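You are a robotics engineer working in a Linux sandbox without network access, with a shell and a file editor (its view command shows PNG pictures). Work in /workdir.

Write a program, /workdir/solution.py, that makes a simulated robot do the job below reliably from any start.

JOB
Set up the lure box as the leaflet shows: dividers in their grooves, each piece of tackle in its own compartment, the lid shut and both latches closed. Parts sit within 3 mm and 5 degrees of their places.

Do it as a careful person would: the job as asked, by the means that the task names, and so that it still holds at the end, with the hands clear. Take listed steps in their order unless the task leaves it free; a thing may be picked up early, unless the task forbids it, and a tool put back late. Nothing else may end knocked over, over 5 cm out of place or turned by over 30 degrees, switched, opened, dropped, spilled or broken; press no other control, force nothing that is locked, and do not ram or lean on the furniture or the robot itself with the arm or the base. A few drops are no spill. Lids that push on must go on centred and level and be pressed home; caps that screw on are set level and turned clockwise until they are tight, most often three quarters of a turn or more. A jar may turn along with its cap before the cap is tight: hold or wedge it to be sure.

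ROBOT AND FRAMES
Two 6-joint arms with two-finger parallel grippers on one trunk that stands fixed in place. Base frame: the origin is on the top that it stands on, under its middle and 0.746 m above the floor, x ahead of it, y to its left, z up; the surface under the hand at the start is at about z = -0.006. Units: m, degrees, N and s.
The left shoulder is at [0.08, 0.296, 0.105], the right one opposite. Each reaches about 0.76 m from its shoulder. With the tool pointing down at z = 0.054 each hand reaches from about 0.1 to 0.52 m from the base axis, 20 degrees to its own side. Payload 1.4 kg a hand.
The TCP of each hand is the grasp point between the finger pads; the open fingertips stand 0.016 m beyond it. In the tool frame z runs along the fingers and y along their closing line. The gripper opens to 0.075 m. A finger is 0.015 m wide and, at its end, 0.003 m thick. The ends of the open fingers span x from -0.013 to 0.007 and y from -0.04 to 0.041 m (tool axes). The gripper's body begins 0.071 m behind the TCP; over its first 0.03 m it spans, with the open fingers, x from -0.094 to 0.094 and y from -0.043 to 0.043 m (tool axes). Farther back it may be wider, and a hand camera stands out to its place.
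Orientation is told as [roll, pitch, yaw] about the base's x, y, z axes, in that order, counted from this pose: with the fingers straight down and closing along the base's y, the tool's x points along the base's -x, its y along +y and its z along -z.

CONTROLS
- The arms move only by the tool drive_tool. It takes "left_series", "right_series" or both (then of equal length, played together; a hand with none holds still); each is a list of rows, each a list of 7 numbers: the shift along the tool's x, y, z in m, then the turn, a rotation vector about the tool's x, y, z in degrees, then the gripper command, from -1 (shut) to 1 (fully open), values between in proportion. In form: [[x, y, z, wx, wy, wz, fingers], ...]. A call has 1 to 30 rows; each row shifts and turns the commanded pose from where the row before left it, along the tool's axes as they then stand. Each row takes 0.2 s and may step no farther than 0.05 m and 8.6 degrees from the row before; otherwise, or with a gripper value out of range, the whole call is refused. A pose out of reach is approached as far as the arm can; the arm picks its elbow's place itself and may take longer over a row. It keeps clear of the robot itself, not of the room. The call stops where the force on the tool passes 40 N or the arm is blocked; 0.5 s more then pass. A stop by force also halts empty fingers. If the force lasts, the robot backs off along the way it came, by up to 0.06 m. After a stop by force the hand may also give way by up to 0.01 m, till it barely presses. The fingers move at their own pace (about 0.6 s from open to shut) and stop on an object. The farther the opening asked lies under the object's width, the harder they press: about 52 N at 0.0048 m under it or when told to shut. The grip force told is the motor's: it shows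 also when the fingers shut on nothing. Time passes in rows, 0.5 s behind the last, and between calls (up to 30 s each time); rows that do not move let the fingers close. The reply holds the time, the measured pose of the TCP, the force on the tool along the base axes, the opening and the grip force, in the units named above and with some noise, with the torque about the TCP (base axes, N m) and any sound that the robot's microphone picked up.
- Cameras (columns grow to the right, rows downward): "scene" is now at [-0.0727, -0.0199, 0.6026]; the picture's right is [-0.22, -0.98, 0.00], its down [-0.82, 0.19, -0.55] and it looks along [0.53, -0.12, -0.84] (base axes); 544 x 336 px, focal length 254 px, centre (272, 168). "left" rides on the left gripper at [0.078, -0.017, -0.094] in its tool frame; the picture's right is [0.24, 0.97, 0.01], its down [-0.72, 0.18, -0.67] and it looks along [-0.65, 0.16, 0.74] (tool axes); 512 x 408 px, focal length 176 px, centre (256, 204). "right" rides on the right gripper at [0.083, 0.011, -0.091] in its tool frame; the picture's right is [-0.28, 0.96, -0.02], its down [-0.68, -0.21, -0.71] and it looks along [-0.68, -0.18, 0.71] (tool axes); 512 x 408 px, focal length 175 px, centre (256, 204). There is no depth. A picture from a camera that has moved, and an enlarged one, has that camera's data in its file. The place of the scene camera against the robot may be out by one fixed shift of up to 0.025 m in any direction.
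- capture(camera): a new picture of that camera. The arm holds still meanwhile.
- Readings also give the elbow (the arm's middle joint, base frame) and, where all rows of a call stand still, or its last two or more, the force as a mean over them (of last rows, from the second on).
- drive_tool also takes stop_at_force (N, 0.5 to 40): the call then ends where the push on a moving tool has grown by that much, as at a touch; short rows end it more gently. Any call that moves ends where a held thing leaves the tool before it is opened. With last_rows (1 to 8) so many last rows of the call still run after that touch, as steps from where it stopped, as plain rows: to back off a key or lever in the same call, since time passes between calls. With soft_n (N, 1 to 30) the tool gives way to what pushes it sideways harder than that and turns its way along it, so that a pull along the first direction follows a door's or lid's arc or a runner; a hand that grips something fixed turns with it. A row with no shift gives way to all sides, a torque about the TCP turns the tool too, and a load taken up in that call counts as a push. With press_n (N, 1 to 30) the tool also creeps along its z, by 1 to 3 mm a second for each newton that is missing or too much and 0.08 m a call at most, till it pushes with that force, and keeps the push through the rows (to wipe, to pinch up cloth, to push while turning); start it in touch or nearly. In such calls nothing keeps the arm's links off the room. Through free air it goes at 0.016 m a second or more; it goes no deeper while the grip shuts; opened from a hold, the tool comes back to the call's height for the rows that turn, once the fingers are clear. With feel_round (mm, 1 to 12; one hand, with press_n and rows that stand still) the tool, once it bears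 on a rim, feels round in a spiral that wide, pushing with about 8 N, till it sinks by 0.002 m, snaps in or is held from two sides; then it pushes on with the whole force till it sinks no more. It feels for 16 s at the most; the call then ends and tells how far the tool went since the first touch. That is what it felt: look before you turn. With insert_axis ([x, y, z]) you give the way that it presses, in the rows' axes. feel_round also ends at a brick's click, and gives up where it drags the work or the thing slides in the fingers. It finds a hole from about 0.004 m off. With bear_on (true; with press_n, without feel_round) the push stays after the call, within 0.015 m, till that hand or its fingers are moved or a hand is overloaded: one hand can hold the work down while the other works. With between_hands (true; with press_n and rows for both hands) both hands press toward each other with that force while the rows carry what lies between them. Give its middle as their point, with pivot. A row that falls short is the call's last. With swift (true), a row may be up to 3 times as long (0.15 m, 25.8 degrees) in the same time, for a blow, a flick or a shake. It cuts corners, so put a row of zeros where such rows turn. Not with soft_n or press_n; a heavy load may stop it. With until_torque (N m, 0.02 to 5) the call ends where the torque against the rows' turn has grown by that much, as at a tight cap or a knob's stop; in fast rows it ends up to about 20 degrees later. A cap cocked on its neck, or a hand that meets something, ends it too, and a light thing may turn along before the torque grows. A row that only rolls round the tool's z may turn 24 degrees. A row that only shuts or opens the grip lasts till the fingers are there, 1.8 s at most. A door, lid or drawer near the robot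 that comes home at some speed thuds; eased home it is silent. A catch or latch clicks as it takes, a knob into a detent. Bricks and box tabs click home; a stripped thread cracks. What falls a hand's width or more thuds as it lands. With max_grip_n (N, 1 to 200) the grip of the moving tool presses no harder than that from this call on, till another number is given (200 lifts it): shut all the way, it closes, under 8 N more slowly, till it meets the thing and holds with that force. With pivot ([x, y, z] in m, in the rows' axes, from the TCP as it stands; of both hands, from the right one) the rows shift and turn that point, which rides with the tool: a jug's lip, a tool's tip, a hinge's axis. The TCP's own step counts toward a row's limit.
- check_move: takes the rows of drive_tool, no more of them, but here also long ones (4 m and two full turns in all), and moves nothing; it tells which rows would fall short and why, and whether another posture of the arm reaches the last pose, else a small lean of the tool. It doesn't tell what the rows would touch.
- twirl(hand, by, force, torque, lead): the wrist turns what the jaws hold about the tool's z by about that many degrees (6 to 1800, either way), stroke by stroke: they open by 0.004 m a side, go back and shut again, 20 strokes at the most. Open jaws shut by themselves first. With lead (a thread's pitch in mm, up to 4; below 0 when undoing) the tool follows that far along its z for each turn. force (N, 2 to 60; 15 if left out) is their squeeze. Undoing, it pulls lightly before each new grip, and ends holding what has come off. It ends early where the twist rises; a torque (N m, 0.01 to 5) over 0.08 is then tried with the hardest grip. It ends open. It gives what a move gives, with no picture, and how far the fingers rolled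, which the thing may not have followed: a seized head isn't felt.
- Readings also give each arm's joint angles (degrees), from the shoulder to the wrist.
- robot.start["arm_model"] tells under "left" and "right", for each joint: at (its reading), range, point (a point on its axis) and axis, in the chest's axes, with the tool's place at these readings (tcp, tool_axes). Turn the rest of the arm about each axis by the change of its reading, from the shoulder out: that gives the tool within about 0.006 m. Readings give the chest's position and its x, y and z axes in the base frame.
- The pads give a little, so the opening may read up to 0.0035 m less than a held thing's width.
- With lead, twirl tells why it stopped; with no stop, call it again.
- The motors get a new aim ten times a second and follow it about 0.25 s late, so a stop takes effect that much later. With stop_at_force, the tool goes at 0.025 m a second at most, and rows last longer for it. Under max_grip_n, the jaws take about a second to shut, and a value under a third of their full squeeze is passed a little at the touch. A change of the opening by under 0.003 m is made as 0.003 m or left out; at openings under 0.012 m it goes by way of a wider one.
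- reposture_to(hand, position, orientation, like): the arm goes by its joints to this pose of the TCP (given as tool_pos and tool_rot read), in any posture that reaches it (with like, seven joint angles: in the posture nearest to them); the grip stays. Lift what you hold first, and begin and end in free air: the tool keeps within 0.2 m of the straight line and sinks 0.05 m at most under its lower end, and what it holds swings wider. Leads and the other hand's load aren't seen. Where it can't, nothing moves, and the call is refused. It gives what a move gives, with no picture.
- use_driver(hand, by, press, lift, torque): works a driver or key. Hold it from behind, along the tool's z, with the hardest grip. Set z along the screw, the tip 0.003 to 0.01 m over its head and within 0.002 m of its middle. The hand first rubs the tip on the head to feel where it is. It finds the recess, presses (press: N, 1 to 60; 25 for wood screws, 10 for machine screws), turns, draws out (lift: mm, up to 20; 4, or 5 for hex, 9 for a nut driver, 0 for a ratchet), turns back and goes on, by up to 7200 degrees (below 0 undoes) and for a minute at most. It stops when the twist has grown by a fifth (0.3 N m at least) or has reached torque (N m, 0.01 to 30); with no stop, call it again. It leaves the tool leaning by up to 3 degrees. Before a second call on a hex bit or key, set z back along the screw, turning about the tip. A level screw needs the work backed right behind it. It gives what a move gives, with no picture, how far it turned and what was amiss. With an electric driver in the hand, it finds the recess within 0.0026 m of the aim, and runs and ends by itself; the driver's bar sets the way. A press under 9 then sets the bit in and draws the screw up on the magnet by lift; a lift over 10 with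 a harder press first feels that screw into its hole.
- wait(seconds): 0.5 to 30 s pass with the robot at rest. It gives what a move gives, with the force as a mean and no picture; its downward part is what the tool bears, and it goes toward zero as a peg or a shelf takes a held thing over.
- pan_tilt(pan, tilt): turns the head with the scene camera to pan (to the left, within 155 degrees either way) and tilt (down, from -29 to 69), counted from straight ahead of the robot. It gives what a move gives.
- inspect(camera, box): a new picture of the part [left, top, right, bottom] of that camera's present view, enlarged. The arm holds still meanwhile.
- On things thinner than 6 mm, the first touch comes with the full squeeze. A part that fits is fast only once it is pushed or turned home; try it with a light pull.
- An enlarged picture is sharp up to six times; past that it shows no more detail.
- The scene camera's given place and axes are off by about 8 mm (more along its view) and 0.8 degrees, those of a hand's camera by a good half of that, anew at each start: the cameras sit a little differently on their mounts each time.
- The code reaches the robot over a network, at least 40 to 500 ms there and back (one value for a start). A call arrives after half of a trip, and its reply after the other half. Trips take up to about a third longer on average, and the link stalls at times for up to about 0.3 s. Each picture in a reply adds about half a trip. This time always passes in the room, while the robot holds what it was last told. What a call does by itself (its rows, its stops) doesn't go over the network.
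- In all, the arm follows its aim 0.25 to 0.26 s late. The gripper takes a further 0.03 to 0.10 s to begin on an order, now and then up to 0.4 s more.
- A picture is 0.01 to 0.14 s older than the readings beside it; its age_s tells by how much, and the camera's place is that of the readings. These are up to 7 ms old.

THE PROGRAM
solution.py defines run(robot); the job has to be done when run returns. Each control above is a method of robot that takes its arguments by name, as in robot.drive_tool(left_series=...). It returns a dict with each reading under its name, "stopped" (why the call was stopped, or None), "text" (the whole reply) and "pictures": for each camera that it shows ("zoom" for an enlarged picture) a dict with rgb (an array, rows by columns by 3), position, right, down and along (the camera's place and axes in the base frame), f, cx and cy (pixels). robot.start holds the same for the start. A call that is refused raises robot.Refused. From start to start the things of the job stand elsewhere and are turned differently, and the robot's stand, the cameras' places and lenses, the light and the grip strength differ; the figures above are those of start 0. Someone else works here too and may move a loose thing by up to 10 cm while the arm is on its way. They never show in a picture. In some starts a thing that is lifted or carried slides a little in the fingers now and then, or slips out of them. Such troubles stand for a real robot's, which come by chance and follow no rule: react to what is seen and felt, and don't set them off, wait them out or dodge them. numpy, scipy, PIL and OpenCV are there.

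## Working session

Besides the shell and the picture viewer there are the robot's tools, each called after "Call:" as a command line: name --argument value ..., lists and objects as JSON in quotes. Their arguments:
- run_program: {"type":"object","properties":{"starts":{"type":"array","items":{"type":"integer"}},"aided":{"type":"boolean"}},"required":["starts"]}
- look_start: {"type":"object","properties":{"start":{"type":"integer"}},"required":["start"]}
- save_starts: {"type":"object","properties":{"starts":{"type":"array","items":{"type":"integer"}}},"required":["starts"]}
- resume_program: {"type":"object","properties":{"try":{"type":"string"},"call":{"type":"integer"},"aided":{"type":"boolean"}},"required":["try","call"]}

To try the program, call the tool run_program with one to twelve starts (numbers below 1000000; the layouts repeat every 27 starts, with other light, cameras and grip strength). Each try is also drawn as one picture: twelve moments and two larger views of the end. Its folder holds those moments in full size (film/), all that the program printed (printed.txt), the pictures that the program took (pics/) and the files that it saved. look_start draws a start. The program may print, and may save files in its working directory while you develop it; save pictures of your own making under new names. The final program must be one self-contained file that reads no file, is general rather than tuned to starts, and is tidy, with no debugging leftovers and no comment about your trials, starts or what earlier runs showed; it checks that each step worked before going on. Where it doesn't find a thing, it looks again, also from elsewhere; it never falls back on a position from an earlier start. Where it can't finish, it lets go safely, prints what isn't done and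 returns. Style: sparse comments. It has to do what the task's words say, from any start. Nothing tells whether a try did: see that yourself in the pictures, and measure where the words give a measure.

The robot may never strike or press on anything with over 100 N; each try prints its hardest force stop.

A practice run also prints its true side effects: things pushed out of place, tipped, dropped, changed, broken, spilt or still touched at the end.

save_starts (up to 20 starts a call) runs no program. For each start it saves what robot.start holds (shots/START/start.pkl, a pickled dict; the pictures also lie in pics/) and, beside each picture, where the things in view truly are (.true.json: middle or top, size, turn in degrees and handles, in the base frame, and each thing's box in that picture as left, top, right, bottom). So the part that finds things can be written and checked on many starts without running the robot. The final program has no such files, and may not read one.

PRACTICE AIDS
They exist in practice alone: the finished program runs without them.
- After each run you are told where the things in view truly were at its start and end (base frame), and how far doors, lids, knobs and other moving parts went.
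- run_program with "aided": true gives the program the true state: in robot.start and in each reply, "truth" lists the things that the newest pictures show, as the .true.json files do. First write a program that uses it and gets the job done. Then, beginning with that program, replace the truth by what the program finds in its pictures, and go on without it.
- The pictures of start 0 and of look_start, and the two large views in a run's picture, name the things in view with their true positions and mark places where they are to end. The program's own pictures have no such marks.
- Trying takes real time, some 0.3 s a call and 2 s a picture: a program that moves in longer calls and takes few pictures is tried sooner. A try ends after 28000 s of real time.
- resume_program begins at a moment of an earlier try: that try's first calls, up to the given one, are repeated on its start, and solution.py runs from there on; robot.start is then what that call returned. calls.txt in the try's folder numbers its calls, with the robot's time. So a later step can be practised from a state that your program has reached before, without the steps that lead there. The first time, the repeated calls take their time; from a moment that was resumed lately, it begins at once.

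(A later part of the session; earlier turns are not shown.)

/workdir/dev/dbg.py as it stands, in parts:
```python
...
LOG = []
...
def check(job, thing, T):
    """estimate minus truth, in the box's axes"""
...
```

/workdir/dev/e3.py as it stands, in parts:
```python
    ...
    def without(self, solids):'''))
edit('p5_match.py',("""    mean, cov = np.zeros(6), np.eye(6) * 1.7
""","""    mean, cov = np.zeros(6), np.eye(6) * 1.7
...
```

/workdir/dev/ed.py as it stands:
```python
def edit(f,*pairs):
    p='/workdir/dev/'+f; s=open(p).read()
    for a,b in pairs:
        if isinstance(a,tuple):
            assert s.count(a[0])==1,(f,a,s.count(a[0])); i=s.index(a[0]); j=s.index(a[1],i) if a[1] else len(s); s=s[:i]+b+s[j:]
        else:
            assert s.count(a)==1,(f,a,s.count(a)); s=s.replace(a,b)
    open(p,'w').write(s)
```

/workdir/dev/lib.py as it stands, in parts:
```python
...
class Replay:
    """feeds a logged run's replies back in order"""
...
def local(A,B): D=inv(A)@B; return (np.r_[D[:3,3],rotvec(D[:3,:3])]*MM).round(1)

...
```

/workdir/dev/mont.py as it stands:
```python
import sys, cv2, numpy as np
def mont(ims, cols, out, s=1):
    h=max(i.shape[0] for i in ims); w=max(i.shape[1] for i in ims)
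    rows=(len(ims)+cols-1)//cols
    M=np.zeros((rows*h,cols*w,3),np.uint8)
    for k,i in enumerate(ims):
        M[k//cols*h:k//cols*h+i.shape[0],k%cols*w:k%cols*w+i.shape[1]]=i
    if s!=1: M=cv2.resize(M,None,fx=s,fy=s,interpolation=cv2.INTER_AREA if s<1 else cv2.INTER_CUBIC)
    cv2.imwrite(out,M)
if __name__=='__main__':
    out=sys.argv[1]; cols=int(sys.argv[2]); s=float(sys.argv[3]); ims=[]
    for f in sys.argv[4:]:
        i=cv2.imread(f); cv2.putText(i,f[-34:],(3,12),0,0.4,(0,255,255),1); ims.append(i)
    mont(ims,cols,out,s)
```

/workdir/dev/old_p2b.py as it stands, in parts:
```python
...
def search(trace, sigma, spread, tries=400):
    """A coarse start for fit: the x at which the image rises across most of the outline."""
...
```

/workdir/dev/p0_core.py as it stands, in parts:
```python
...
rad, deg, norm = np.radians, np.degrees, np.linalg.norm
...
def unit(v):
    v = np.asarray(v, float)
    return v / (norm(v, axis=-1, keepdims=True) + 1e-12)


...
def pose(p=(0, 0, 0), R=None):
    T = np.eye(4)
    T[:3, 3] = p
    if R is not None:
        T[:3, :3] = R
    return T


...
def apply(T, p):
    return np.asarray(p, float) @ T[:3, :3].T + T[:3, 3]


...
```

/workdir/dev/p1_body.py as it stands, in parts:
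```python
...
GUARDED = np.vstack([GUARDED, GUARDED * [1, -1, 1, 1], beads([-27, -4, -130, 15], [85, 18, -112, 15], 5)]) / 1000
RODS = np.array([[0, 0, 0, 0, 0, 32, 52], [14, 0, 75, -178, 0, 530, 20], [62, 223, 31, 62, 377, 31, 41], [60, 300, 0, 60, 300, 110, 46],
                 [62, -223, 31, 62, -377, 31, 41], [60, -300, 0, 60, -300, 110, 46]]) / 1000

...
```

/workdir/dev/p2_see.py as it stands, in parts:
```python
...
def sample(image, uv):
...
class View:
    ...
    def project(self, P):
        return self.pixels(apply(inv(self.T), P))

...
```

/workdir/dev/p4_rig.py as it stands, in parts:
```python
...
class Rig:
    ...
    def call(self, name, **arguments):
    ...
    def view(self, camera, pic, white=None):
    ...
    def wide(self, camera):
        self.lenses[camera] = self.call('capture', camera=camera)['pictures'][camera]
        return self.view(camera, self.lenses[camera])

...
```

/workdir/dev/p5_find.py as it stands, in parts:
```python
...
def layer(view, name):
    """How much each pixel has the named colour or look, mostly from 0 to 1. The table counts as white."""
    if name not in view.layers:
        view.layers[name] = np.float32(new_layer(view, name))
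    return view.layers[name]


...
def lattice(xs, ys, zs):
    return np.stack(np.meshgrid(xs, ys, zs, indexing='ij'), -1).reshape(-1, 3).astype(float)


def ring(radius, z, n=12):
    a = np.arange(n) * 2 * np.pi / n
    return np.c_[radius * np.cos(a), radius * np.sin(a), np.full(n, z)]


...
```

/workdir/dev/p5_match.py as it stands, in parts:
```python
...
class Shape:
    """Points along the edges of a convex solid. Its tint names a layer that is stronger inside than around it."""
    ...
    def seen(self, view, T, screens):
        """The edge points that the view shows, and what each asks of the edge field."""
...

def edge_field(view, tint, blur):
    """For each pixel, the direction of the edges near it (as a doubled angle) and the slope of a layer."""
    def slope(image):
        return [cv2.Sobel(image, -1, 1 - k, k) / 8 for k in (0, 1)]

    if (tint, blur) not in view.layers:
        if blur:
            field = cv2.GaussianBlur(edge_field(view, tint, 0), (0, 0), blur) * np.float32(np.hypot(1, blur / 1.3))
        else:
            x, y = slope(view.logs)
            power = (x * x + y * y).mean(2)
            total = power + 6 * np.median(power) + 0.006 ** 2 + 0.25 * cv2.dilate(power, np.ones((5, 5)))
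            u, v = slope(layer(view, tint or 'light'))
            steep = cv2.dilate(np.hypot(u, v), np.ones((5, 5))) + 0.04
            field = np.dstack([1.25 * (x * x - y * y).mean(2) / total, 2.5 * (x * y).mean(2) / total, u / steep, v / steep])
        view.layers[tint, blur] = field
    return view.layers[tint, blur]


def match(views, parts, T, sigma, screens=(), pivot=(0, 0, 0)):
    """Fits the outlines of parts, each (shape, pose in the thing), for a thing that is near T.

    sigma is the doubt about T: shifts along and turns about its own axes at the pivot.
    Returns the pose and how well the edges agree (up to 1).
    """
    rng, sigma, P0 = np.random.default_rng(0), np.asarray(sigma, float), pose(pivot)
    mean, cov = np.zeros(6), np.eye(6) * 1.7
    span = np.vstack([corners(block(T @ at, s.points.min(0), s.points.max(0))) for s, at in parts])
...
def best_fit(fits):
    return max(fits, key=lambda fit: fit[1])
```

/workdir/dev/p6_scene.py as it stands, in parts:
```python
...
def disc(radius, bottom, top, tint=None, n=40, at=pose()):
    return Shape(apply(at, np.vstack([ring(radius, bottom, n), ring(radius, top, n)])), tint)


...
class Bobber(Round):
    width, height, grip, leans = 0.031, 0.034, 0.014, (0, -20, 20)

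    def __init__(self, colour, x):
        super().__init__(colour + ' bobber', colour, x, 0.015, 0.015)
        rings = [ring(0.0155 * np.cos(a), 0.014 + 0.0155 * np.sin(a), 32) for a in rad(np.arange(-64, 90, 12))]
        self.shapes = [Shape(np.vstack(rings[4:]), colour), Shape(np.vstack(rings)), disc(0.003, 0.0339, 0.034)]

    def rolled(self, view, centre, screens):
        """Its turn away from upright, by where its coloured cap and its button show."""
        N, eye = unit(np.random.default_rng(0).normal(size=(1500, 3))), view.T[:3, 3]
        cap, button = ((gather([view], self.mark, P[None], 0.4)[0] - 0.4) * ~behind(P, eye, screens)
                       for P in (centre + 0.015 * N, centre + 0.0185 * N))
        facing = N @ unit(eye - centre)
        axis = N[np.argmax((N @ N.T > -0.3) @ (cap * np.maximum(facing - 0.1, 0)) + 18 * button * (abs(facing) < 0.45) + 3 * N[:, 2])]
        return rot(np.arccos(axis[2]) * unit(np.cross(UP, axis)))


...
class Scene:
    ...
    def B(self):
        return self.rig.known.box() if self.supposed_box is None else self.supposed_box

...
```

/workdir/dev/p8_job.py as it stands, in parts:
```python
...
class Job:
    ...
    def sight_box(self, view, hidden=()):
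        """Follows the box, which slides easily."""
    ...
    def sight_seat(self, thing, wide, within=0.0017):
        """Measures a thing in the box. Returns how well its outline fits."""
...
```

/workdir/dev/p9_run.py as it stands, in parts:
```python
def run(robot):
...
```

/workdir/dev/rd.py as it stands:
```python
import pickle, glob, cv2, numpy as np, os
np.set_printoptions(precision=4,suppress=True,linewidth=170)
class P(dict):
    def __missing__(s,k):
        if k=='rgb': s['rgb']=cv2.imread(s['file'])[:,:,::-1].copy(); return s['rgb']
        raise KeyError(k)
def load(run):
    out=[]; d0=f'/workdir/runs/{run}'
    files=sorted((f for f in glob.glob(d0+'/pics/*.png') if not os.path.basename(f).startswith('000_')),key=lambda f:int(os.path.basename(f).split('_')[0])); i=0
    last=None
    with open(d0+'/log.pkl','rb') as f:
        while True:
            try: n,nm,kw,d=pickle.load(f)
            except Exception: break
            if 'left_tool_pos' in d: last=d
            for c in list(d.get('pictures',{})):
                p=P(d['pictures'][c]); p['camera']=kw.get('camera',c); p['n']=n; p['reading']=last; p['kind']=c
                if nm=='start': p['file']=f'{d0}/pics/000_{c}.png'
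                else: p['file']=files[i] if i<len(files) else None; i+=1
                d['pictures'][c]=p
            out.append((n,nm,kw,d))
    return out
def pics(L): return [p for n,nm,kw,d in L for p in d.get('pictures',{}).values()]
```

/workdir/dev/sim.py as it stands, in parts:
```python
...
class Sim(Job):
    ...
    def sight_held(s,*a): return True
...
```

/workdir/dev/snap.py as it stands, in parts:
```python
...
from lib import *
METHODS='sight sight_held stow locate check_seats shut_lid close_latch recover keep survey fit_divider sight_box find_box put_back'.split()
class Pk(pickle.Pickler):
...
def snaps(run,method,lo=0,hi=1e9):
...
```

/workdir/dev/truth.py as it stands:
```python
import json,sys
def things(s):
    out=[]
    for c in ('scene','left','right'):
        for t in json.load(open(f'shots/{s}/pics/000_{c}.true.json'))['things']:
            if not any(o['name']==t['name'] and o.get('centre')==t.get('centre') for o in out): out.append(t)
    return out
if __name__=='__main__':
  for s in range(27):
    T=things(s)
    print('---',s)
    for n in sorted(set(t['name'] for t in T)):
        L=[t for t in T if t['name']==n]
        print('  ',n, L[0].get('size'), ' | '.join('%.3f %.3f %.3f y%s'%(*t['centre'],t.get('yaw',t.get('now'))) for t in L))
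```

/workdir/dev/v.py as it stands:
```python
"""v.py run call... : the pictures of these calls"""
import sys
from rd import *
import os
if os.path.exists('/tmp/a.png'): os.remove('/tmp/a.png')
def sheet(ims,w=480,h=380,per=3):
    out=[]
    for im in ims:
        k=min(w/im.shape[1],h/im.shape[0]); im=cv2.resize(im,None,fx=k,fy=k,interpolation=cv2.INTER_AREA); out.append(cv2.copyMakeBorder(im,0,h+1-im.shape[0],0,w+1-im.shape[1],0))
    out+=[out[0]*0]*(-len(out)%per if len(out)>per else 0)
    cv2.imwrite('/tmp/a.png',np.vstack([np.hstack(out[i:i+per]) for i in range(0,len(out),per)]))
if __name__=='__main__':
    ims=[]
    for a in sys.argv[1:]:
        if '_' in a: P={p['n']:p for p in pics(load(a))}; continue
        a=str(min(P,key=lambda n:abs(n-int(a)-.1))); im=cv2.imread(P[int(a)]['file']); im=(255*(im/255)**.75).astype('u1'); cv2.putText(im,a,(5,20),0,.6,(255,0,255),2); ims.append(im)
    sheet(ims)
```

View /tmp/a.png

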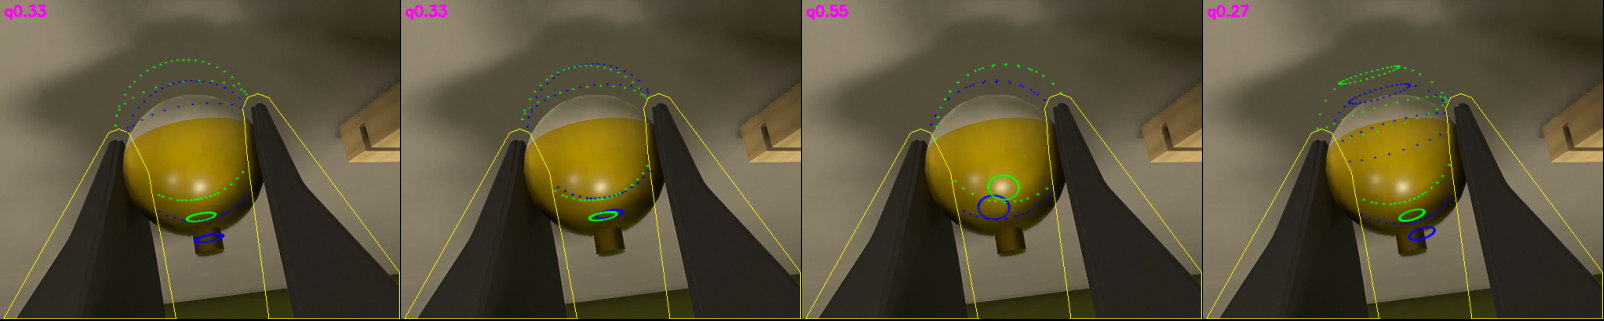

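```bash
cd /workdir/dev; grep -n "def show" -A14 lib.py; grep -n "def draw_shape" -A6 lib.py; cat > t1.py <<'E'
from snap import *
from v import sheet
ims=[]; lib.LOG[:]=[print]; calls=[]
i,job,args=list(snaps('040_start304','sight_held',345,351))[-1]; job.rig.robot.i=i
m2=lib.match
def m(views,parts,T,sigma,screens=(),pivot=(0,0,0)):
    T1,q=m2(views,parts,T,sigma,screens,pivot); calls.append((views[0],parts,T,T1,screens,q)); return T1,q
lib.match=m
try: job.sight_held(*args)
except Trouble as e: print(e)
for k in (0,16):
    v,parts,T,T1,screens,q=calls[k]; im=v.rgb[...,::-1].clip(0,255).astype('u1').copy(); print(v.size,v.c,v.f)
    for s,at in parts:
        P,w,W=s.seen(v,T1@at,screens); uv=v.project(apply(T1@at,P)); g=(sample(edge_field(v,s.tint,1),uv)*w).sum(1); print(k,len(P),round(W,1),g.sum().round(1))
        for p in uv: cv2.circle(im,tuple(p.round().astype(int)),1,(0,255,0),-1)
    ims.append(im)
f=edge_field(v,'yellow',1); ims+=[np.dstack([(norm(f[...,a:a+2],axis=2)*255).clip(0,255).astype('u1')]*3) for a in (0,2)]
sheet(ims,400,320,4)
E
python3 t1.py
```

```text
54:def show(v,hid=True):
55-    im=v.rgb[:,:,::-1].clip(0,255).astype('u1').copy()
56-    if hid: cv2.drawContours(im,cv2.findContours(v.hidden,cv2.RETR_LIST,cv2.CHAIN_APPROX_NONE)[0],-1,(0,255,255),1)
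57-    return im
58-
59-class Still:
60-    def __init__(s,n): s.start=pickle.load(open(f'/workdir/shots/{n}/start.pkl','rb'))
61-STARTS=sorted(int(s) for s in os.listdir('/workdir/shots'))
62-def true_box(T):
63-    t=[t for t in T if t['name']=='lure box']
64-    return pose([*t[0]['centre'][:2],t[0]['foot_top_z'][0]],rz(t[0]['yaw']))@pose([0,0.002,0]) if t else None
65-def start_view(n,cam='scene'):
66-    rig=Rig(Still(n)); return rig,rig.view(cam,rig.lenses[cam])
67-def draw_block(im,v,b,col=(0,255,255)):
68-    C=corners(b); ok=apply(inv(v.T),C)[:,2]>0.01; uv=v.project(C)
96:def draw_shape(im,v,shape,T,screens=(),col=(0,0,255)):
97-    for p in v.project(apply(T,shape.seen(v,T,screens)[0])): cv2.circle(im,tuple(np.round(p*16).astype(int)),10,col,-1,cv2.LINE_AA,4)
98-MM=np.array([1e3]*3+[57.3]*3)
99-def local(A,B): D=inv(A)@B; return (np.r_[D[:3,3],rotvec(D[:3,:3])]*MM).round(1)
100-
101-LAYOUTS=pickle.load(open('/workdir/dev/layouts.pkl','rb'))
102-def fake_job(n):
held 0.551 [  8.9   2.6  -1.    0.  -36.6   0. ] est-truth [-1.   0.6 -5.9] yaw 0.0 tilt 0
the yellow bobber has turned in the fingers
[510 407] [316.1 194.3] 734.2
0 34 24.9 3.3
0 42 30.7 8.5
0 61 37.1 18.5
[510 407] [316.1 194.3] 734.2
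16 28 24.0 2.8
16 30 24.5 7.0
16 62 48.0 43.2
```

View /tmp/a.png

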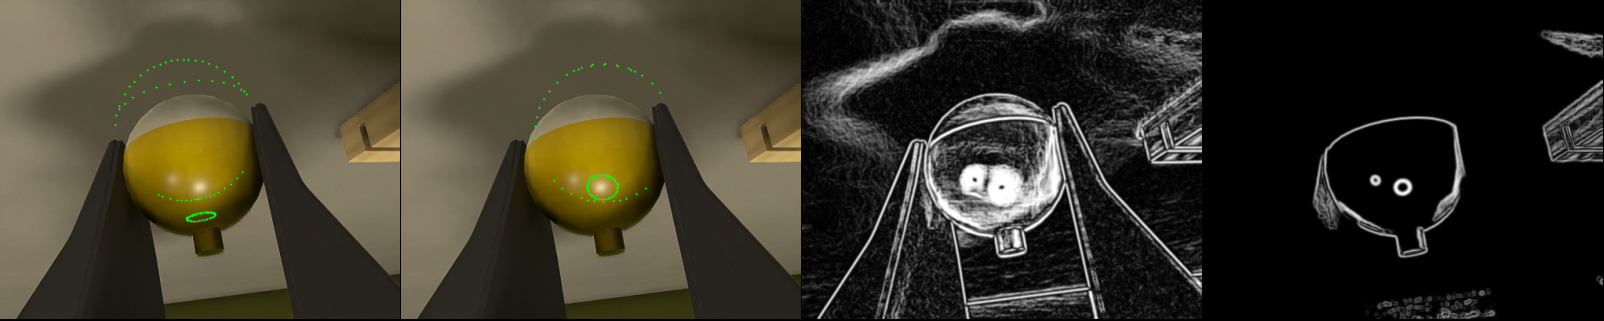

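```bash
cd /workdir/dev; cat > b12.py <<'E'
"""b12.py word run... : sight and held fits of these things, present code against logged"""
from snap import *
import re,time
word=sys.argv[1]
def one(run):
    text=open(f'/workdir/runs/{run}/out.txt').read(); out=[]; res=[]
    lib.LOG[:]=[out.append]
    for meth in ('sight_held','sight'):
      for i,job,(th,*a) in snaps(run,meth):
        if word not in th.name: continue
        out.clear()
        try: getattr(job,meth)(th,*a)
        except (Trouble,Replay.End,KeyError,TypeError,AssertionError,AttributeError) as e: pass
        c=job.rig.robot.i
        for l in out:
            k=l.split()[0]
            if k in('held','seat','sight'):
                o=re.search(r'^%d \d+ (%s .*)(\n.*)'%(c,k),text,re.M)
                if not o: continue
                o=o.group(1)+(o.group(2) if k=='sight' else '')
                if k=='sight' and th.T is not None: l+=' '+check(job,th,th.T)
                f=lambda s:(float(re.search(r'-?\d\.\d\d\d',s).group(0)),np.array(re.search(r'est-truth \[([^]]*)\]',s).group(1).split(),float),s.split('tilt')[-1])
                try: res.append((run,c,k,f(o),f(l)))
                except AttributeError: pass
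    return res
if __name__=='__main__':
    from multiprocessing import Pool
    with Pool(2,maxtasksperchild=1) as P: R=sum(P.map(one,sys.argv[2:],1),[])
    for k in ('sight','held','seat'):
        r=[x for x in R if x[2]==k]
        for j in (3,4): print(k,len(r),'q',np.percentile([x[j][0] for x in r],[0,5,50]).round(2),'rms',np.sqrt(np.mean([x[j][1]**2 for x in r],0)).round(2))
    for r in R:
        if norm(r[3][1]-r[4][1])>1.8 or r[4][0]<.4: print(*r)
E
sed -i 's/disc(0.003, 0.0339, 0.034)\]/disc(0.003, 0.0339, 0.034, n=10)]/' p6_scene.py
RUNS=$(cd ../runs; ls -d 03[4-9]*/snaps.pkl 040*/snaps.pkl | cut -d/ -f1); timeout 578 python3 b12.py bobber $RUNS 2>&1 | sed 's/array//g; s/  */ /g' | tail -40
```

```text
sight 87 q [0.37 0.49 0.66] rms [2.64 3.99 0.36]
sight 87 q [0.42 0.44 0.68] rms [2.37 3.14 0.81]
held 36 q [0.28 0.39 0.55] rms [4.16 3.19 1.55]
held 36 q [0.26 0.35 0.5 ] rms [1.91 1.69 0.97]
seat 97 q [0.22 0.46 0.63] rms [1.23 0.83 0.15]
seat 97 q [0.41 0.46 0.55] rms [1.46 0.78 0.25]
034_start223 346 sight (0.489, ([ 8.1, 14.1, 0.8]), ' 0') (0.423, ([ 4.5, 11.6, 3.4]), ' 0')
037_start242 478 seat (0.219, ([-3.7, -1.1, 1. ]), ' 42') (0.409, ([-1.5, -0.2, 1.5]), ' 42')
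038_start216 395 held (0.41, ([-0.9, 0.7, 1.1]), ' 1') (0.335, ([-0.8, 0.8, 1.1]), ' 1')
038_start216 373 sight (0.387, ([-2.3, 3. , -0.2]), ' 0') (0.432, ([ 1.9, 2.2, -1.4]), ' 0')
038_start225 595 held (0.322, ([19.5, 17.6, -2.7]), ' 0') (0.351, ([ 8.2, 6.2, -1.4]), ' 0')
038_start225 576 sight (0.54, ([ 7.2, 14.6, 0.1]), ' 0') (0.491, ([6.2, 8.3, 3.3]), ' 0')
038_start225 588 sight (0.545, ([ 7.8, 20. , 0.1]), ' 0') (0.453, ([ 7.6, 12. , 3.8]), ' 0')
038_start228 412 held (0.275, ([ 9.8, -0.6, 0.7]), ' 1') (0.384, ([ 2.7, -1.8, 0.2]), ' 1')
038_start228 402 sight (0.475, ([ 8.1, -11.5, 0.3]), ' 0') (0.448, ([ 2.4, -9.7, 1.9]), ' 0')
040_start302 348 held (0.557, ([-3.1, 0.1, 0.3]), ' 0') (0.472, ([ 0.2, -3. , -1.4]), ' 0')
040_start302 434 held (0.501, ([-3. , -1.7, 0.3]), ' 5') (0.503, ([ 1.1, -3.3, -1. ]), ' 5')
040_start302 400 seat (0.392, ([-0.2, 0.7, 0.3]), ' 42') (0.476, ([-2.8, -0.8, 1. ]), ' 42')
040_start302 412 seat (0.465, ([-1.2, 2. , 0.1]), ' 42') (0.434, ([-2.5, 0.4, 1. ]), ' 42')
040_start302 424 seat (0.469, ([-1.7, 2.1, 0.2]), ' 42') (0.443, ([-3. , 0.4, 1. ]), ' 42')
040_start304 351 held (0.551, ([-1. , 0.6, -5.9]), ' 0') (0.265, ([ 1.1, -3.2, -1.7]), ' 0')
040_start304 354 held (0.446, ([-8.8, -4.6, -6.1]), ' 40') (0.452, ([ 2.9, 0.8, -4.4]), ' 40')
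```

```bash
cd /workdir/dev; cat > t1.py <<'E'
from snap import *
from v import sheet
ims=[]; lib.LOG[:]=[print]; calls=[]
i,job,args=list(snaps('040_start304','sight_held',345,351))[-1]; job.rig.robot.i=i
m2=lib.match
def m(views,parts,T,sigma,screens=(),pivot=(0,0,0)):
    T1,q=m2(views,parts,T,sigma,screens,pivot); calls.append((views[0],parts,T,T1,screens,q,sigma,pivot)); return T1,q
lib.match=m
try: job.sight_held(*args)
except Trouble as e: print(e)
v,parts,T,T1,screens,q,sigma,pivot=calls[0]; print([round(c[5],2) for c in calls])
fits=[m2([v],parts,T@pose(p),np.array(sigma)*.4,screens,pivot) for p in lattice([-.005,0,.005],[-.002,0,.002],[-.003,0,.003])]
Tb,qb=best_fit(fits); print(qb,local(T,Tb),check(job,args[0],Tb))
for T1 in (T1,Tb):
    im=v.rgb[...,::-1].clip(0,255).astype('u1').copy()
    for s,at in parts:
        P,w,W=s.seen(v,T1@at,screens); uv=v.project(apply(T1@at,P)); print(len(P),round(W,1),[(sample(edge_field(v,s.tint,b),uv)*w).sum().round(1) for b in (1,2,4,8,16)])
        for p in uv: cv2.circle(im,tuple(p.round().astype(int)),1,(0,255,0),-1)
    ims.append(im)
sheet(ims,400,320,4)
E
python3 t1.py | sed 's/np.float64//g'
```

```text
held 0.265 [-2.1 -1.7 -0.1  0.   0.  -0. ] est-truth [ 1.1 -3.2 -1.7] yaw 0.0 tilt 0
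[(0.26), (0.33), (0.37), (0.34), (0.31), (0.28), (0.34), (0.27), (0.26), (0.22), (0.26), (0.25), (0.19), (0.24), (0.2), (0.15), (0.35), (0.24), (0.28), (0.26), (0.3), (0.28)]
0.44230837324747035 [0.  0.3 3.2 0.  0.  0. ] est-truth [ 1.8 -0.7  1.6] yaw 0.0 tilt 0
30 23.7 [(5.4), (7.7), (13.3), (23.7), (36.3)]
39 30.1 [(11.6), (16.5), (27.5), (45.7), (68.3)]
21 13.0 [(0.7), (-0.3), (-2.1), (-3.7), (-0.5)]
30 23.9 [(11.1), (10.5), (10.5), (13.1), (23.0)]
38 29.5 [(14.4), (13.5), (13.0), (18.3), (43.9)]
21 13.0 [(3.9), (4.0), (3.5), (1.8), (-1.0)]
```

View /tmp/a.png

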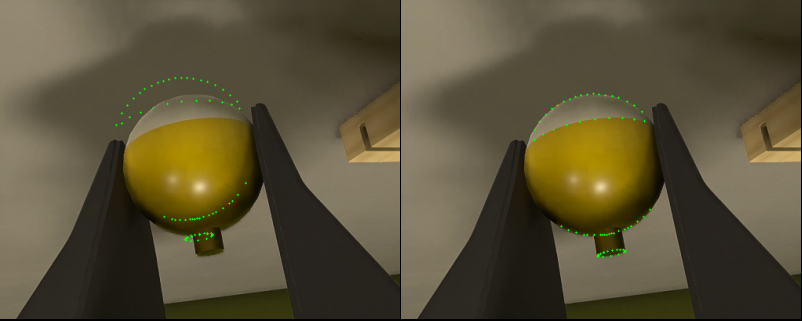

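```bash
cd /workdir/dev; cat > t1.py <<'E'
from ed import edit
edit('p5_match.py',("""            total = power + 6 * np.median(power) + 0.006 ** 2 + 0.25 * cv2.dilate(power, np.ones((5, 5)))
""","""            shading = cv2.morphologyEx(power, cv2.MORPH_OPEN, np.ones((7, 7)))
            total = power + 6 * np.median(power) + 0.006 ** 2 + 0.25 * cv2.dilate(power, np.ones((5, 5))) + 12 * shading
"""))
edit('p1_body.py',("""RODS = np.array([[0, 0, 0, 0, 0, 32, 52], [14, 0, 75, -178, 0, 530, 20], [62, 223, 31, 62, 377, 31, 41], [60, 300, 0, 60, 300, 110, 46],
                 [62,""","""RODS = np.array([[0, 0, 0, 0, 0, 32, 52], [14, 0, 75, -178, 0, 530, 20], [-160, 0, 580, -150, 0, 640, 130],
                 [62, 223, 31, 62, 377, 31, 41], [60, 300, 0, 60, 300, 110, 46],
                 [62,"""))
E
python3 t1.py; python3 snap.py 040_start{219,241,266,300,303,306,307} 039_start{216,221,231,242} >/dev/null; RUNS=$(cd ../runs; ls -d 03[89]*/snaps.pkl 040*/snaps.pkl | cut -d/ -f1); for w in bobber; do timeout 578 python3 b12.py $w $RUNS 2>&1 | sed 's/array//g; s/  */ /g' | tail -30; done
```

```text
Still running in the background as job /tmp/bash_jobs.1000/fa57aaea5dd3 (pid 24831).
```

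```bash
cat /tmp/bash_jobs.1000/fa57aaea5dd3/std{out,err} | tail -32; cd /workdir/dev; grep -n "class Replay" -A22 lib.py
```

```text
039_start238 385 sight (0.371, ([-0.2, -1.1, -0. ]), ' 0') (0.309, ([-0.3, -1.1, -0. ]), ' 0')
039_start242 528 held (0.458, ([0.5, 0.2, 0.2]), ' 1') (0.35, ([0.2, 0.2, 0.6]), ' 1')
039_start242 544 seat (0.667, ([ 1.7, -0.1, 0. ]), ' 0') (0.357, ([1.9, 0. , 0. ]), ' 0')
039_start242 746 seat (0.718, ([ 1. , -0.2, 0. ]), ' 0') (0.394, ([ 1.2, -0.1, 0. ]), ' 0')
039_start242 760 seat (0.673, ([1.5, 0. , 0. ]), ' 0') (0.356, ([1.6, 0.1, 0. ]), ' 0')
040_start219 269 seat (0.657, ([0.1, 0.6, 0. ]), ' 0') (0.388, ([0.5, 0.5, 0. ]), ' 0')
040_start266 297 held (0.451, ([ 0.4, -0.8, 0.5]), ' 1') (0.348, ([ 1. , -0.3, 0.2]), ' 1')
040_start266 407 held (0.536, ([ 0.7, -1.4, 1.2]), ' 1') (0.398, ([ 1. , -1.2, 1.1]), ' 1')
040_start300 358 held (0.547, ([0.7, 0.7, 0.1]), ' 0') (0.322, ([ 1.4, 0.8, -0.5]), ' 0')
040_start300 304 seat (0.628, ([ 1.5, -0.1, 0. ]), ' 0') (0.354, ([ 1.8, -0. , 0. ]), ' 0')
040_start300 374 seat (0.611, ([1.4, 0. , 0. ]), ' 0') (0.377, ([ 1.8, -0. , 0. ]), ' 0')
040_start302 348 held (0.557, ([-3.1, 0.1, 0.3]), ' 0') (0.254, ([ 2. , -5. , -2.4]), ' 0')
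040_start302 434 held (0.501, ([-3. , -1.7, 0.3]), ' 5') (0.364, ([-3.2, -1.6, 0.4]), ' 5')
040_start302 439 held (0.479, ([-4.1, -1.1, 0.9]), ' 6') (0.369, ([-4.3, -1.3, 1. ]), ' 6')
040_start302 540 held (0.69, ([-0. , 0.8, 0.9]), ' 0') (0.395, ([-0.2, 0.8, 1. ]), ' 0')
040_start302 341 sight (0.501, ([-3.8, -3.6, 2.1]), ' 0') (0.36, ([-4. , -3.3, 2.3]), ' 0')
040_start302 388 seat (0.417, ([-3.4, -0.8, 1. ]), ' 42') (0.25, ([-1.9, -0.9, 1. ]), ' 42')
040_start302 400 seat (0.392, ([-0.2, 0.7, 0.3]), ' 42') (0.2, ([-1.3, -0.9, 1. ]), ' 42')
040_start302 412 seat (0.465, ([-1.2, 2. , 0.1]), ' 42') (0.336, ([-2.5, 0.4, 1. ]), ' 42')
040_start302 424 seat (0.469, ([-1.7, 2.1, 0.2]), ' 42') (0.337, ([-3. , 0.4, 1.1]), ' 42')
040_start302 560 seat (0.773, ([-0.8, 0.5, -0. ]), ' 0') (0.369, ([-1. , 0.4, -0. ]), ' 0')
040_start303 402 held (0.436, ([0.7, 0.4, 0.1]), ' 1') (0.309, ([-0.3, 0.6, 1.1]), ' 1')
040_start303 347 seat (0.502, ([-1.1, 0.5, 0. ]), ' 0') (0.39, ([-1.8, 0.3, 0. ]), ' 0')
040_start303 418 seat (0.553, ([1.5, 0.4, 0. ]), ' 0') (0.325, ([ 1.9, 0.4, -0. ]), ' 0')
040_start304 243 held (0.506, ([1.7, 0.4, 0. ]), ' 0') (0.371, ([1.3, 0.7, 0.3]), ' 0')
040_start304 351 held (0.551, ([-1. , 0.6, -5.9]), ' 0') (0.436, ([ 1.7, -0.9, 1.7]), ' 0')
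040_start304 354 held (0.446, ([-8.8, -4.6, -6.1]), ' 40') (0.253, ([ 0.4, -0.7, -1. ]), ' 40')
040_start307 428 held (0.448, ([ 0.8, -0.4, 0.8]), ' 0') (0.394, ([ 0.5, -0.5, 0.9]), ' 0')
040_start307 444 held (0.497, ([-0.4, -0.1, 0.7]), ' 0') (0.372, ([-0.8, 0. , 1.2]), ' 0')
040_start307 458 seat (0.682, ([ 1.9, -0.4, 0. ]), ' 0') (0.397, ([ 2.3, -0.4, 0. ]), ' 0')
29:class Replay:
30-    """feeds a logged run's replies back in order"""
31-    class Refused(Exception): pass
32-    class End(Exception): pass
33-    def __init__(s,run,strict=True):
34-        s.L=[e for e in load(run) if not e[1].startswith('note:')]; s.start=s.L[0][3]; s.i=0; s.strict=strict
35-    def note(s,*a,**k): pass
36-    def __getattr__(s,name):
37-        def call(**kw):
38-            s.i+=1
39-            if s.i>=len(s.L): raise s.End()
40-            n,nm,k,d=s.L[s.i]
41-            if nm!=name: raise s.End(f'call {n}: logged {nm}, asked {name}')
42-            return d
43-        return call
44-
45-def views_of(run):
46-    """every picture of a run as a View, with the uncalibrated rig"""
47-    R=Replay(run); rig=Rig(R); out=[]
48-    for n,nm,kw,d in R.L[1:]:
49-        rig.call(nm,**kw)
50-        for c,p in d.get('pictures',{}).items():
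51-            v=rig.view(p['camera'],p); v.n=n; v.truth=d.get('truth'); v.call=nm; out.append(v)
```

```bash
cd /workdir/dev; cat > t1.py <<'E'
from ed import edit
edit('p5_match.py',(("def edge_field(view","def match("),'''def edge_field(view, tint, blur):
    """For each pixel, the direction of the edges near it (as a doubled angle) and the slope of a layer."""
    def slope(image):
        return [cv2.Sobel(image, -1, 1 - k, k) / 8 for k in (0, 1)]

    if (tint, 0) not in view.layers:
        x, y = slope(view.logs)
        power = (x * x + y * y).mean(2)
        total = power + 6 * np.median(power) + 0.006 ** 2 + 0.25 * cv2.dilate(power, np.ones((5, 5)))
        # Under a wide blur, smooth shading would outweigh the edges.
        shading = 6 * cv2.morphologyEx(power, cv2.MORPH_OPEN, np.ones((9, 9)))
        u, v = slope(layer(view, tint or 'light'))
        steep = cv2.dilate(np.hypot(u, v), np.ones((5, 5))) + 0.04
        view.layers[tint, 0] = [np.dstack([1.25 * (x * x - y * y).mean(2) / t, 2.5 * (x * y).mean(2) / t, u / steep, v / steep])
                                for t in (total, total + shading)]
    if (tint, blur) not in view.layers:
        view.layers[tint, blur] = cv2.GaussianBlur(view.layers[tint, 0][blur > 2], (0, 0), blur) * np.float32(np.hypot(1, blur / 1.3))
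    return view.layers[tint, blur]


'''))
E
python3 t1.py; sed -i 's/or r\[4\]\[0\]<.4: print/or r[4][0]<min(.33,r[3][0]-.06): print/; s/if word not in th.name: continue/if not re.search(word,th.name) or th.slot is not None: continue/; s/res.append((run,c,k,f(o),f(l)))/res.append((run,c,k,f(o),f(l),th.name.split()[-1]))/; s/    for k in (.sight.,.held.,.seat.):/    for k,n in sorted({(x[2],x[5]) for x in R}):/; s/if x\[2\]==k\]/if x[2]==k and x[5]==n]/; s/print(k,len(r),/print(k,n,len(r),/' b12.py; RUNS=$(cd ../runs; ls -d 039*/snaps.pkl 040*/snaps.pkl | cut -d/ -f1); python3 b12.py 'bobber|tub|spool|bait|divider' $RUNS 2>&1 | sed 's/array//g; s/  */ /g; s/_start/_/' > /tmp/b12.txt; head -70 /tmp/b12.txt
```

```text
held bobber 50 q [0.44 0.45 0.55] rms [1.92 1.17 1.33]
held bobber 50 q [0.35 0.41 0.51] rms [1.42 1.25 0.98]
held crankbait 71 q [0.16 0.21 0.38] rms [2.77 2.57 1.14]
held crankbait 71 q [0.18 0.21 0.38] rms [2.74 2.58 1.13]
held divider 133 q [0.46 0.55 0.64] rms [0.55 0.81 1. ]
held divider 133 q [0.46 0.55 0.64] rms [0.55 0.81 1. ]
held spool 17 q [0.36 0.42 0.47] rms [1.57 1.57 1.25]
held spool 17 q [0.36 0.42 0.47] rms [1.57 1.57 1.24]
held tub 37 q [0.39 0.43 0.54] rms [1.15 0.64 0.78]
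held tub 37 q [0.39 0.43 0.54] rms [1.15 0.64 0.78]
seat bobber 40 q [0.39 0.44 0.61] rms [1.19 0.65 0.17]
seat bobber 40 q [0.43 0.46 0.54] rms [1.58 0.47 0.32]
seat crankbait 67 q [0. 0.3 0.44] rms [2.5 2.32 0.21]
seat crankbait 67 q [0. 0.3 0.44] rms [2.5 2.32 0.21]
seat divider 125 q [0.58 0.65 0.75] rms [0.55 0.72 2. ]
seat divider 125 q [0.58 0.65 0.75] rms [0.55 0.72 2.02]
seat spool 19 q [0.25 0.25 0.34] rms [0.62 1.03 0.1 ]
seat spool 19 q [0.25 0.25 0.34] rms [0.62 1.03 0.1 ]
seat tub 95 q [0.53 0.55 0.65] rms [0.7 0.4 0.1]
seat tub 95 q [0.53 0.55 0.65] rms [0.7 0.4 0.1]
sight bobber 49 q [0.34 0.47 0.65] rms [2.25 2.21 0.52]
sight bobber 49 q [0.4 0.46 0.68] rms [2.25 2.19 0.55]
sight crankbait 51 q [0.27 0.28 0.41] rms [2.64 2.32 0.02]
sight crankbait 51 q [0.26 0.28 0.41] rms [2.66 2.3 0.02]
sight spool 18 q [0.42 0.43 0.47] rms [1.34 2.03 0.84]
sight spool 18 q [0.42 0.43 0.47] rms [1.34 2.03 0.84]
sight tub 36 q [0.36 0.42 0.6 ] rms [1.75 1.63 0.69]
sight tub 36 q [0.36 0.42 0.6 ] rms [1.75 1.63 0.69]
040_302 348 held (0.557, ([-3.1, 0.1, 0.3]), ' 0') (0.471, ([ 0.2, -3. , -1.4]), ' 0') bobber
040_302 434 held (0.501, ([-3. , -1.7, 0.3]), ' 5') (0.504, ([ 1.1, -3.3, -1. ]), ' 5') bobber
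040_302 400 seat (0.392, ([-0.2, 0.7, 0.3]), ' 42') (0.477, ([-2.8, -0.8, 1. ]), ' 42') bobber
040_302 412 seat (0.465, ([-1.2, 2. , 0.1]), ' 42') (0.433, ([-2.5, 0.4, 1. ]), ' 42') bobber
040_302 424 seat (0.469, ([-1.7, 2.1, 0.2]), ' 42') (0.443, ([-3. , 0.4, 1. ]), ' 42') bobber
040_304 351 held (0.551, ([-1. , 0.6, -5.9]), ' 0') (0.438, ([ 1.9, -0.8, 1.6]), ' 0') bobber
040_304 354 held (0.446, ([-8.8, -4.6, -6.1]), ' 40') (0.453, ([ 2.9, 0.8, -4.4]), ' 40') bobber
040_306 957 held (0.231, ([-3.1, -0.7, -0.9]), ' 1') (0.333, ([-1.5, 0.1, -0.5]), ' 1') crankbait
```

```bash
cd /workdir/dev; cat > b13.py <<'E'
from snap import *
def one(run):
    res=[]; m2=lib.match; got=[]
    def m(views,parts,T,sigma,screens=(),pivot=(0,0,0)):
        got.append((views[0],T,sigma,screens,pivot)); return m2(views,parts,T,sigma,screens,pivot)
    lib.match=m
    for meth in ('sight','check_seats'):
      for i,job,(th,*a) in snaps(run,meth):
        if meth=='sight' and ('bobber' not in th.name or th.seat is None): continue
        if meth!='sight' and th[0].name=='divider': continue
        w=job.rig.wide('right') if meth=='sight' else None
        if w is None:
            R=job.rig.robot
            while R.L[R.i+1][1]!='capture': job.rig.call(R.L[R.i+1][1])
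            w=job.rig.wide('right'); th=th[0]
        job.sight_box(w); got.clear()
        try: job.sight_seat(th,w)
        except Exception: continue
        v,T,sigma,screens,pivot=got[0]; row=[]
        if not check(job,th,T).endswith('tilt 0'): continue
        d=unit((T[:3,3]-v.T[:3,3])*[1,1,0])@job.scene.B[:3,:3]
        for r,c,b in PAR:
            rings=[ring(r*np.cos(a),c+r*np.sin(a),32) for a in rad(np.arange(-64,90,12))]
            parts=[(s,pose()) for s in (Shape(np.vstack(rings[4:]),th.mark),Shape(np.vstack(rings)),disc(.003,b-.0001,b,n=10))]
            T1,q=m2([v],parts,T,sigma,screens,pivot); e=np.array(re.search(r'\[([^]]*)\]',check(job,th,T1)).group(1).split(),float); row.append((q,e@d,norm(e[:2])))
        res.append((meth,row))
    return res
PAR=[(r/1e3,c/1e3,b/1e3) for r,c,b in [(15.5,14,34),(15,14,34),(16,14,34),(15.5,13,34),(15.5,15,34),(15.5,13,33),(15.5,15,35),(15,13,34),(16,13,34),(15,13.5,34),(15,12,34)]]
if __name__=='__main__':
    from multiprocessing import Pool
    with Pool(2,maxtasksperchild=1) as P: R=sum(P.map(one,sys.argv[1:],1),[])
    for meth in ('sight','check_seats'):
        A=np.array([r[1] for r in R if r[0]==meth]); print(meth,len(A))
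        for k,p in enumerate(PAR): print(p,'q %.3f bias %.2f sd %.2f rms %.2f'%(A[:,k,0].mean(),A[:,k,1].mean(),A[:,k,1].std(),np.sqrt((A[:,k,2]**2).mean())))
E
RUNS=$(cd ../runs; ls -d 039*/snaps.pkl 040*/snaps.pkl | cut -d/ -f1); timeout 570 python3 b13.py $RUNS
```

```text
multiprocessing.pool.RemoteTraceback: 
"""
Traceback (most recent call last):
  File "/workdir/dev/b13.py", line 11, in one
    w=job.rig.wide('right') if meth=='sight' else None
      ~~~~~~~~~~~~^^^^^^^^^
  File "parts", line 952, in wide
KeyError: 'right'
"""

The above exception was the direct cause of the following exception:

Traceback (most recent call last):
  File "/workdir/dev/b13.py", line 31, in <module>
    with Pool(2,maxtasksperchild=1) as P: R=sum(P.map(one,sys.argv[1:],1),[])
                                                ~~~~~^^^^^^^^^^^^^^^^^^^^
KeyError: 'right'
```

```bash
cd /workdir/dev; sed -i "s/w=job.rig.wide('right') if meth=='sight' else None/w=job.rig.wide(a[0].side) if meth=='sight' else None/" b13.py; RUNS=$(cd ../runs; ls -d 039*/snaps.pkl 040*/snaps.pkl | cut -d/ -f1); timeout 570 python3 b13.py $RUNS 2>&1 | tail -26
```

```text
sight 36
(0.0155, 0.014, 0.034) q 0.558 bias 0.99 sd 0.91 rms 1.44
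(0.015, 0.014, 0.034) q 0.429 bias 1.71 sd 1.03 rms 2.07
(0.016, 0.014, 0.034) q 0.558 bias 0.42 sd 0.86 rms 1.07
(0.0155, 0.013, 0.034) q 0.447 bias 1.94 sd 1.19 rms 2.33
(0.0155, 0.015, 0.034) q 0.571 bias 0.26 sd 0.86 rms 1.02
(0.0155, 0.013, 0.033) q 0.542 bias 2.10 sd 0.94 rms 2.36
(0.0155, 0.015, 0.035) q 0.567 bias -0.12 sd 0.88 rms 1.02
(0.015, 0.013, 0.034) q 0.379 bias 2.83 sd 1.43 rms 3.23
(0.016, 0.013, 0.034) q 0.540 bias 1.19 sd 0.98 rms 1.61
(0.015, 0.0135, 0.034) q 0.398 bias 2.23 sd 1.26 rms 2.62
(0.015, 0.012, 0.034) q 0.365 bias 4.09 sd 1.28 rms 4.32
check_seats 12
(0.0155, 0.014, 0.034) q 0.640 bias 0.80 sd 0.57 rms 1.14
(0.015, 0.014, 0.034) q 0.475 bias 1.25 sd 0.62 rms 1.66
(0.016, 0.014, 0.034) q 0.547 bias 0.25 sd 0.53 rms 0.75
(0.0155, 0.013, 0.034) q 0.586 bias 1.48 sd 0.68 rms 1.75
(0.0155, 0.015, 0.034) q 0.678 bias 0.22 sd 0.49 rms 0.76
(0.0155, 0.013, 0.033) q 0.628 bias 1.45 sd 0.66 rms 1.70
(0.0155, 0.015, 0.035) q 0.648 bias 0.16 sd 0.53 rms 0.78
(0.015, 0.013, 0.034) q 0.447 bias 1.92 sd 0.83 rms 2.28
(0.016, 0.013, 0.034) q 0.542 bias 0.86 sd 0.61 rms 1.16
(0.015, 0.0135, 0.034) q 0.460 bias 1.65 sd 0.77 rms 2.03
(0.015, 0.012, 0.034) q 0.423 bias 2.55 sd 0.90 rms 2.89
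```

```bash
cd /workdir/dev; sed -i 's/width, height, grip, leans = 0.031, 0.034, 0.014,/width, height, grip, leans = 0.031, 0.034, 0.015,/; s/ring(0.0155 \* np.cos(a), 0.014 + 0.0155 \* np.sin(a), 32)/ring(0.0157 * np.cos(a), self.grip + 0.0157 * np.sin(a), 32)/' p6_scene.py; cat > k16.py <<'E'
from lib import *
R=[]
vec=lambda s:np.array(s.split(),float)
for f in sorted(glob.glob('../runs/03[4-9]*/out.txt')+glob.glob('../runs/04*/out.txt')):
    if sys.argv[1:] and not any(a in f for a in sys.argv[1:]): continue
    t=open(f).read()
    for m in re.finditer(r'^(\d+) \d+ down 0.003.*\n(\d+) \d+ set \[([^]]*)\]\n(?:.*\n){0,3}?\d+ \d+ seat (.*?) (\d\.\d+) \[([^]]*)\] est-truth \[([^]]*)\] yaw (\S+) tilt (\d+)',t,re.M):
        n=m[4].split()[-1]
        R.append((n,int(m[2])-int(m[1]),vec(m[3]),vec(m[6]),vec(m[7]),int(m[9]),f[8:20],m[2]))
for n in 'bobber tub spool crankbait'.split():
    r=[x for x in R if x[0]==n]; tr=np.array([norm(x[3][:2]-x[4][:2]) for x in r]); es=np.array([norm(x[3][:2]) for x in r])
    print(n,len(r),'settles',np.bincount([x[1] for x in r]),'z',np.percentile([x[2][2] for x in r],[0,5,50,95,100]).round(1),'true miss',np.percentile(tr,[50,90,100]).round(1),'redo %.2f'%(es>1.7).mean())
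    for x in r:
        if x[5]>3: print('   ',x[6],x[7],x[1],x[2],x[5])
E
python3 k16.py
```

```text
bobber 91 settles [ 2 26  8 11  4  4  5 30  1] z [0.3 0.9 1.4 2.8 5.7] true miss [ 1.5  2.9 13.3] redo 0.20
    037_start242 474 7 [0.083 0.652 3.474] 42
    040_start302 384 7 [ 1.385 -0.041  2.96 ] 42
tub 86 settles [ 2 24  4  8 12  4  4 27  0  0  0  0  1] z [0.4 0.9 1.4 2.2 3.9] true miss [1.6 3.6 5.3] redo 0.60
spool 40 settles [ 1 16  9  2  3  1  2  6] z [0.9 1.1 1.5 2.  2. ] true miss [1.3 2.6 4.5] redo 0.10
crankbait 107 settles [ 3 32  8  9 10  6  3 35  0  0  0  0  0  0  1] z [0.5 0.9 1.5 2.1 3.1] true miss [3.3 4.9 6.5] redo 0.27
    038_start219 583 3 [0.137 0.036 1.173] 48
    040_start306 809 14 [ 1.933 -0.462  1.86 ] 155
    040_start306 858 7 [ 0.696 -0.061  1.191] 155
```

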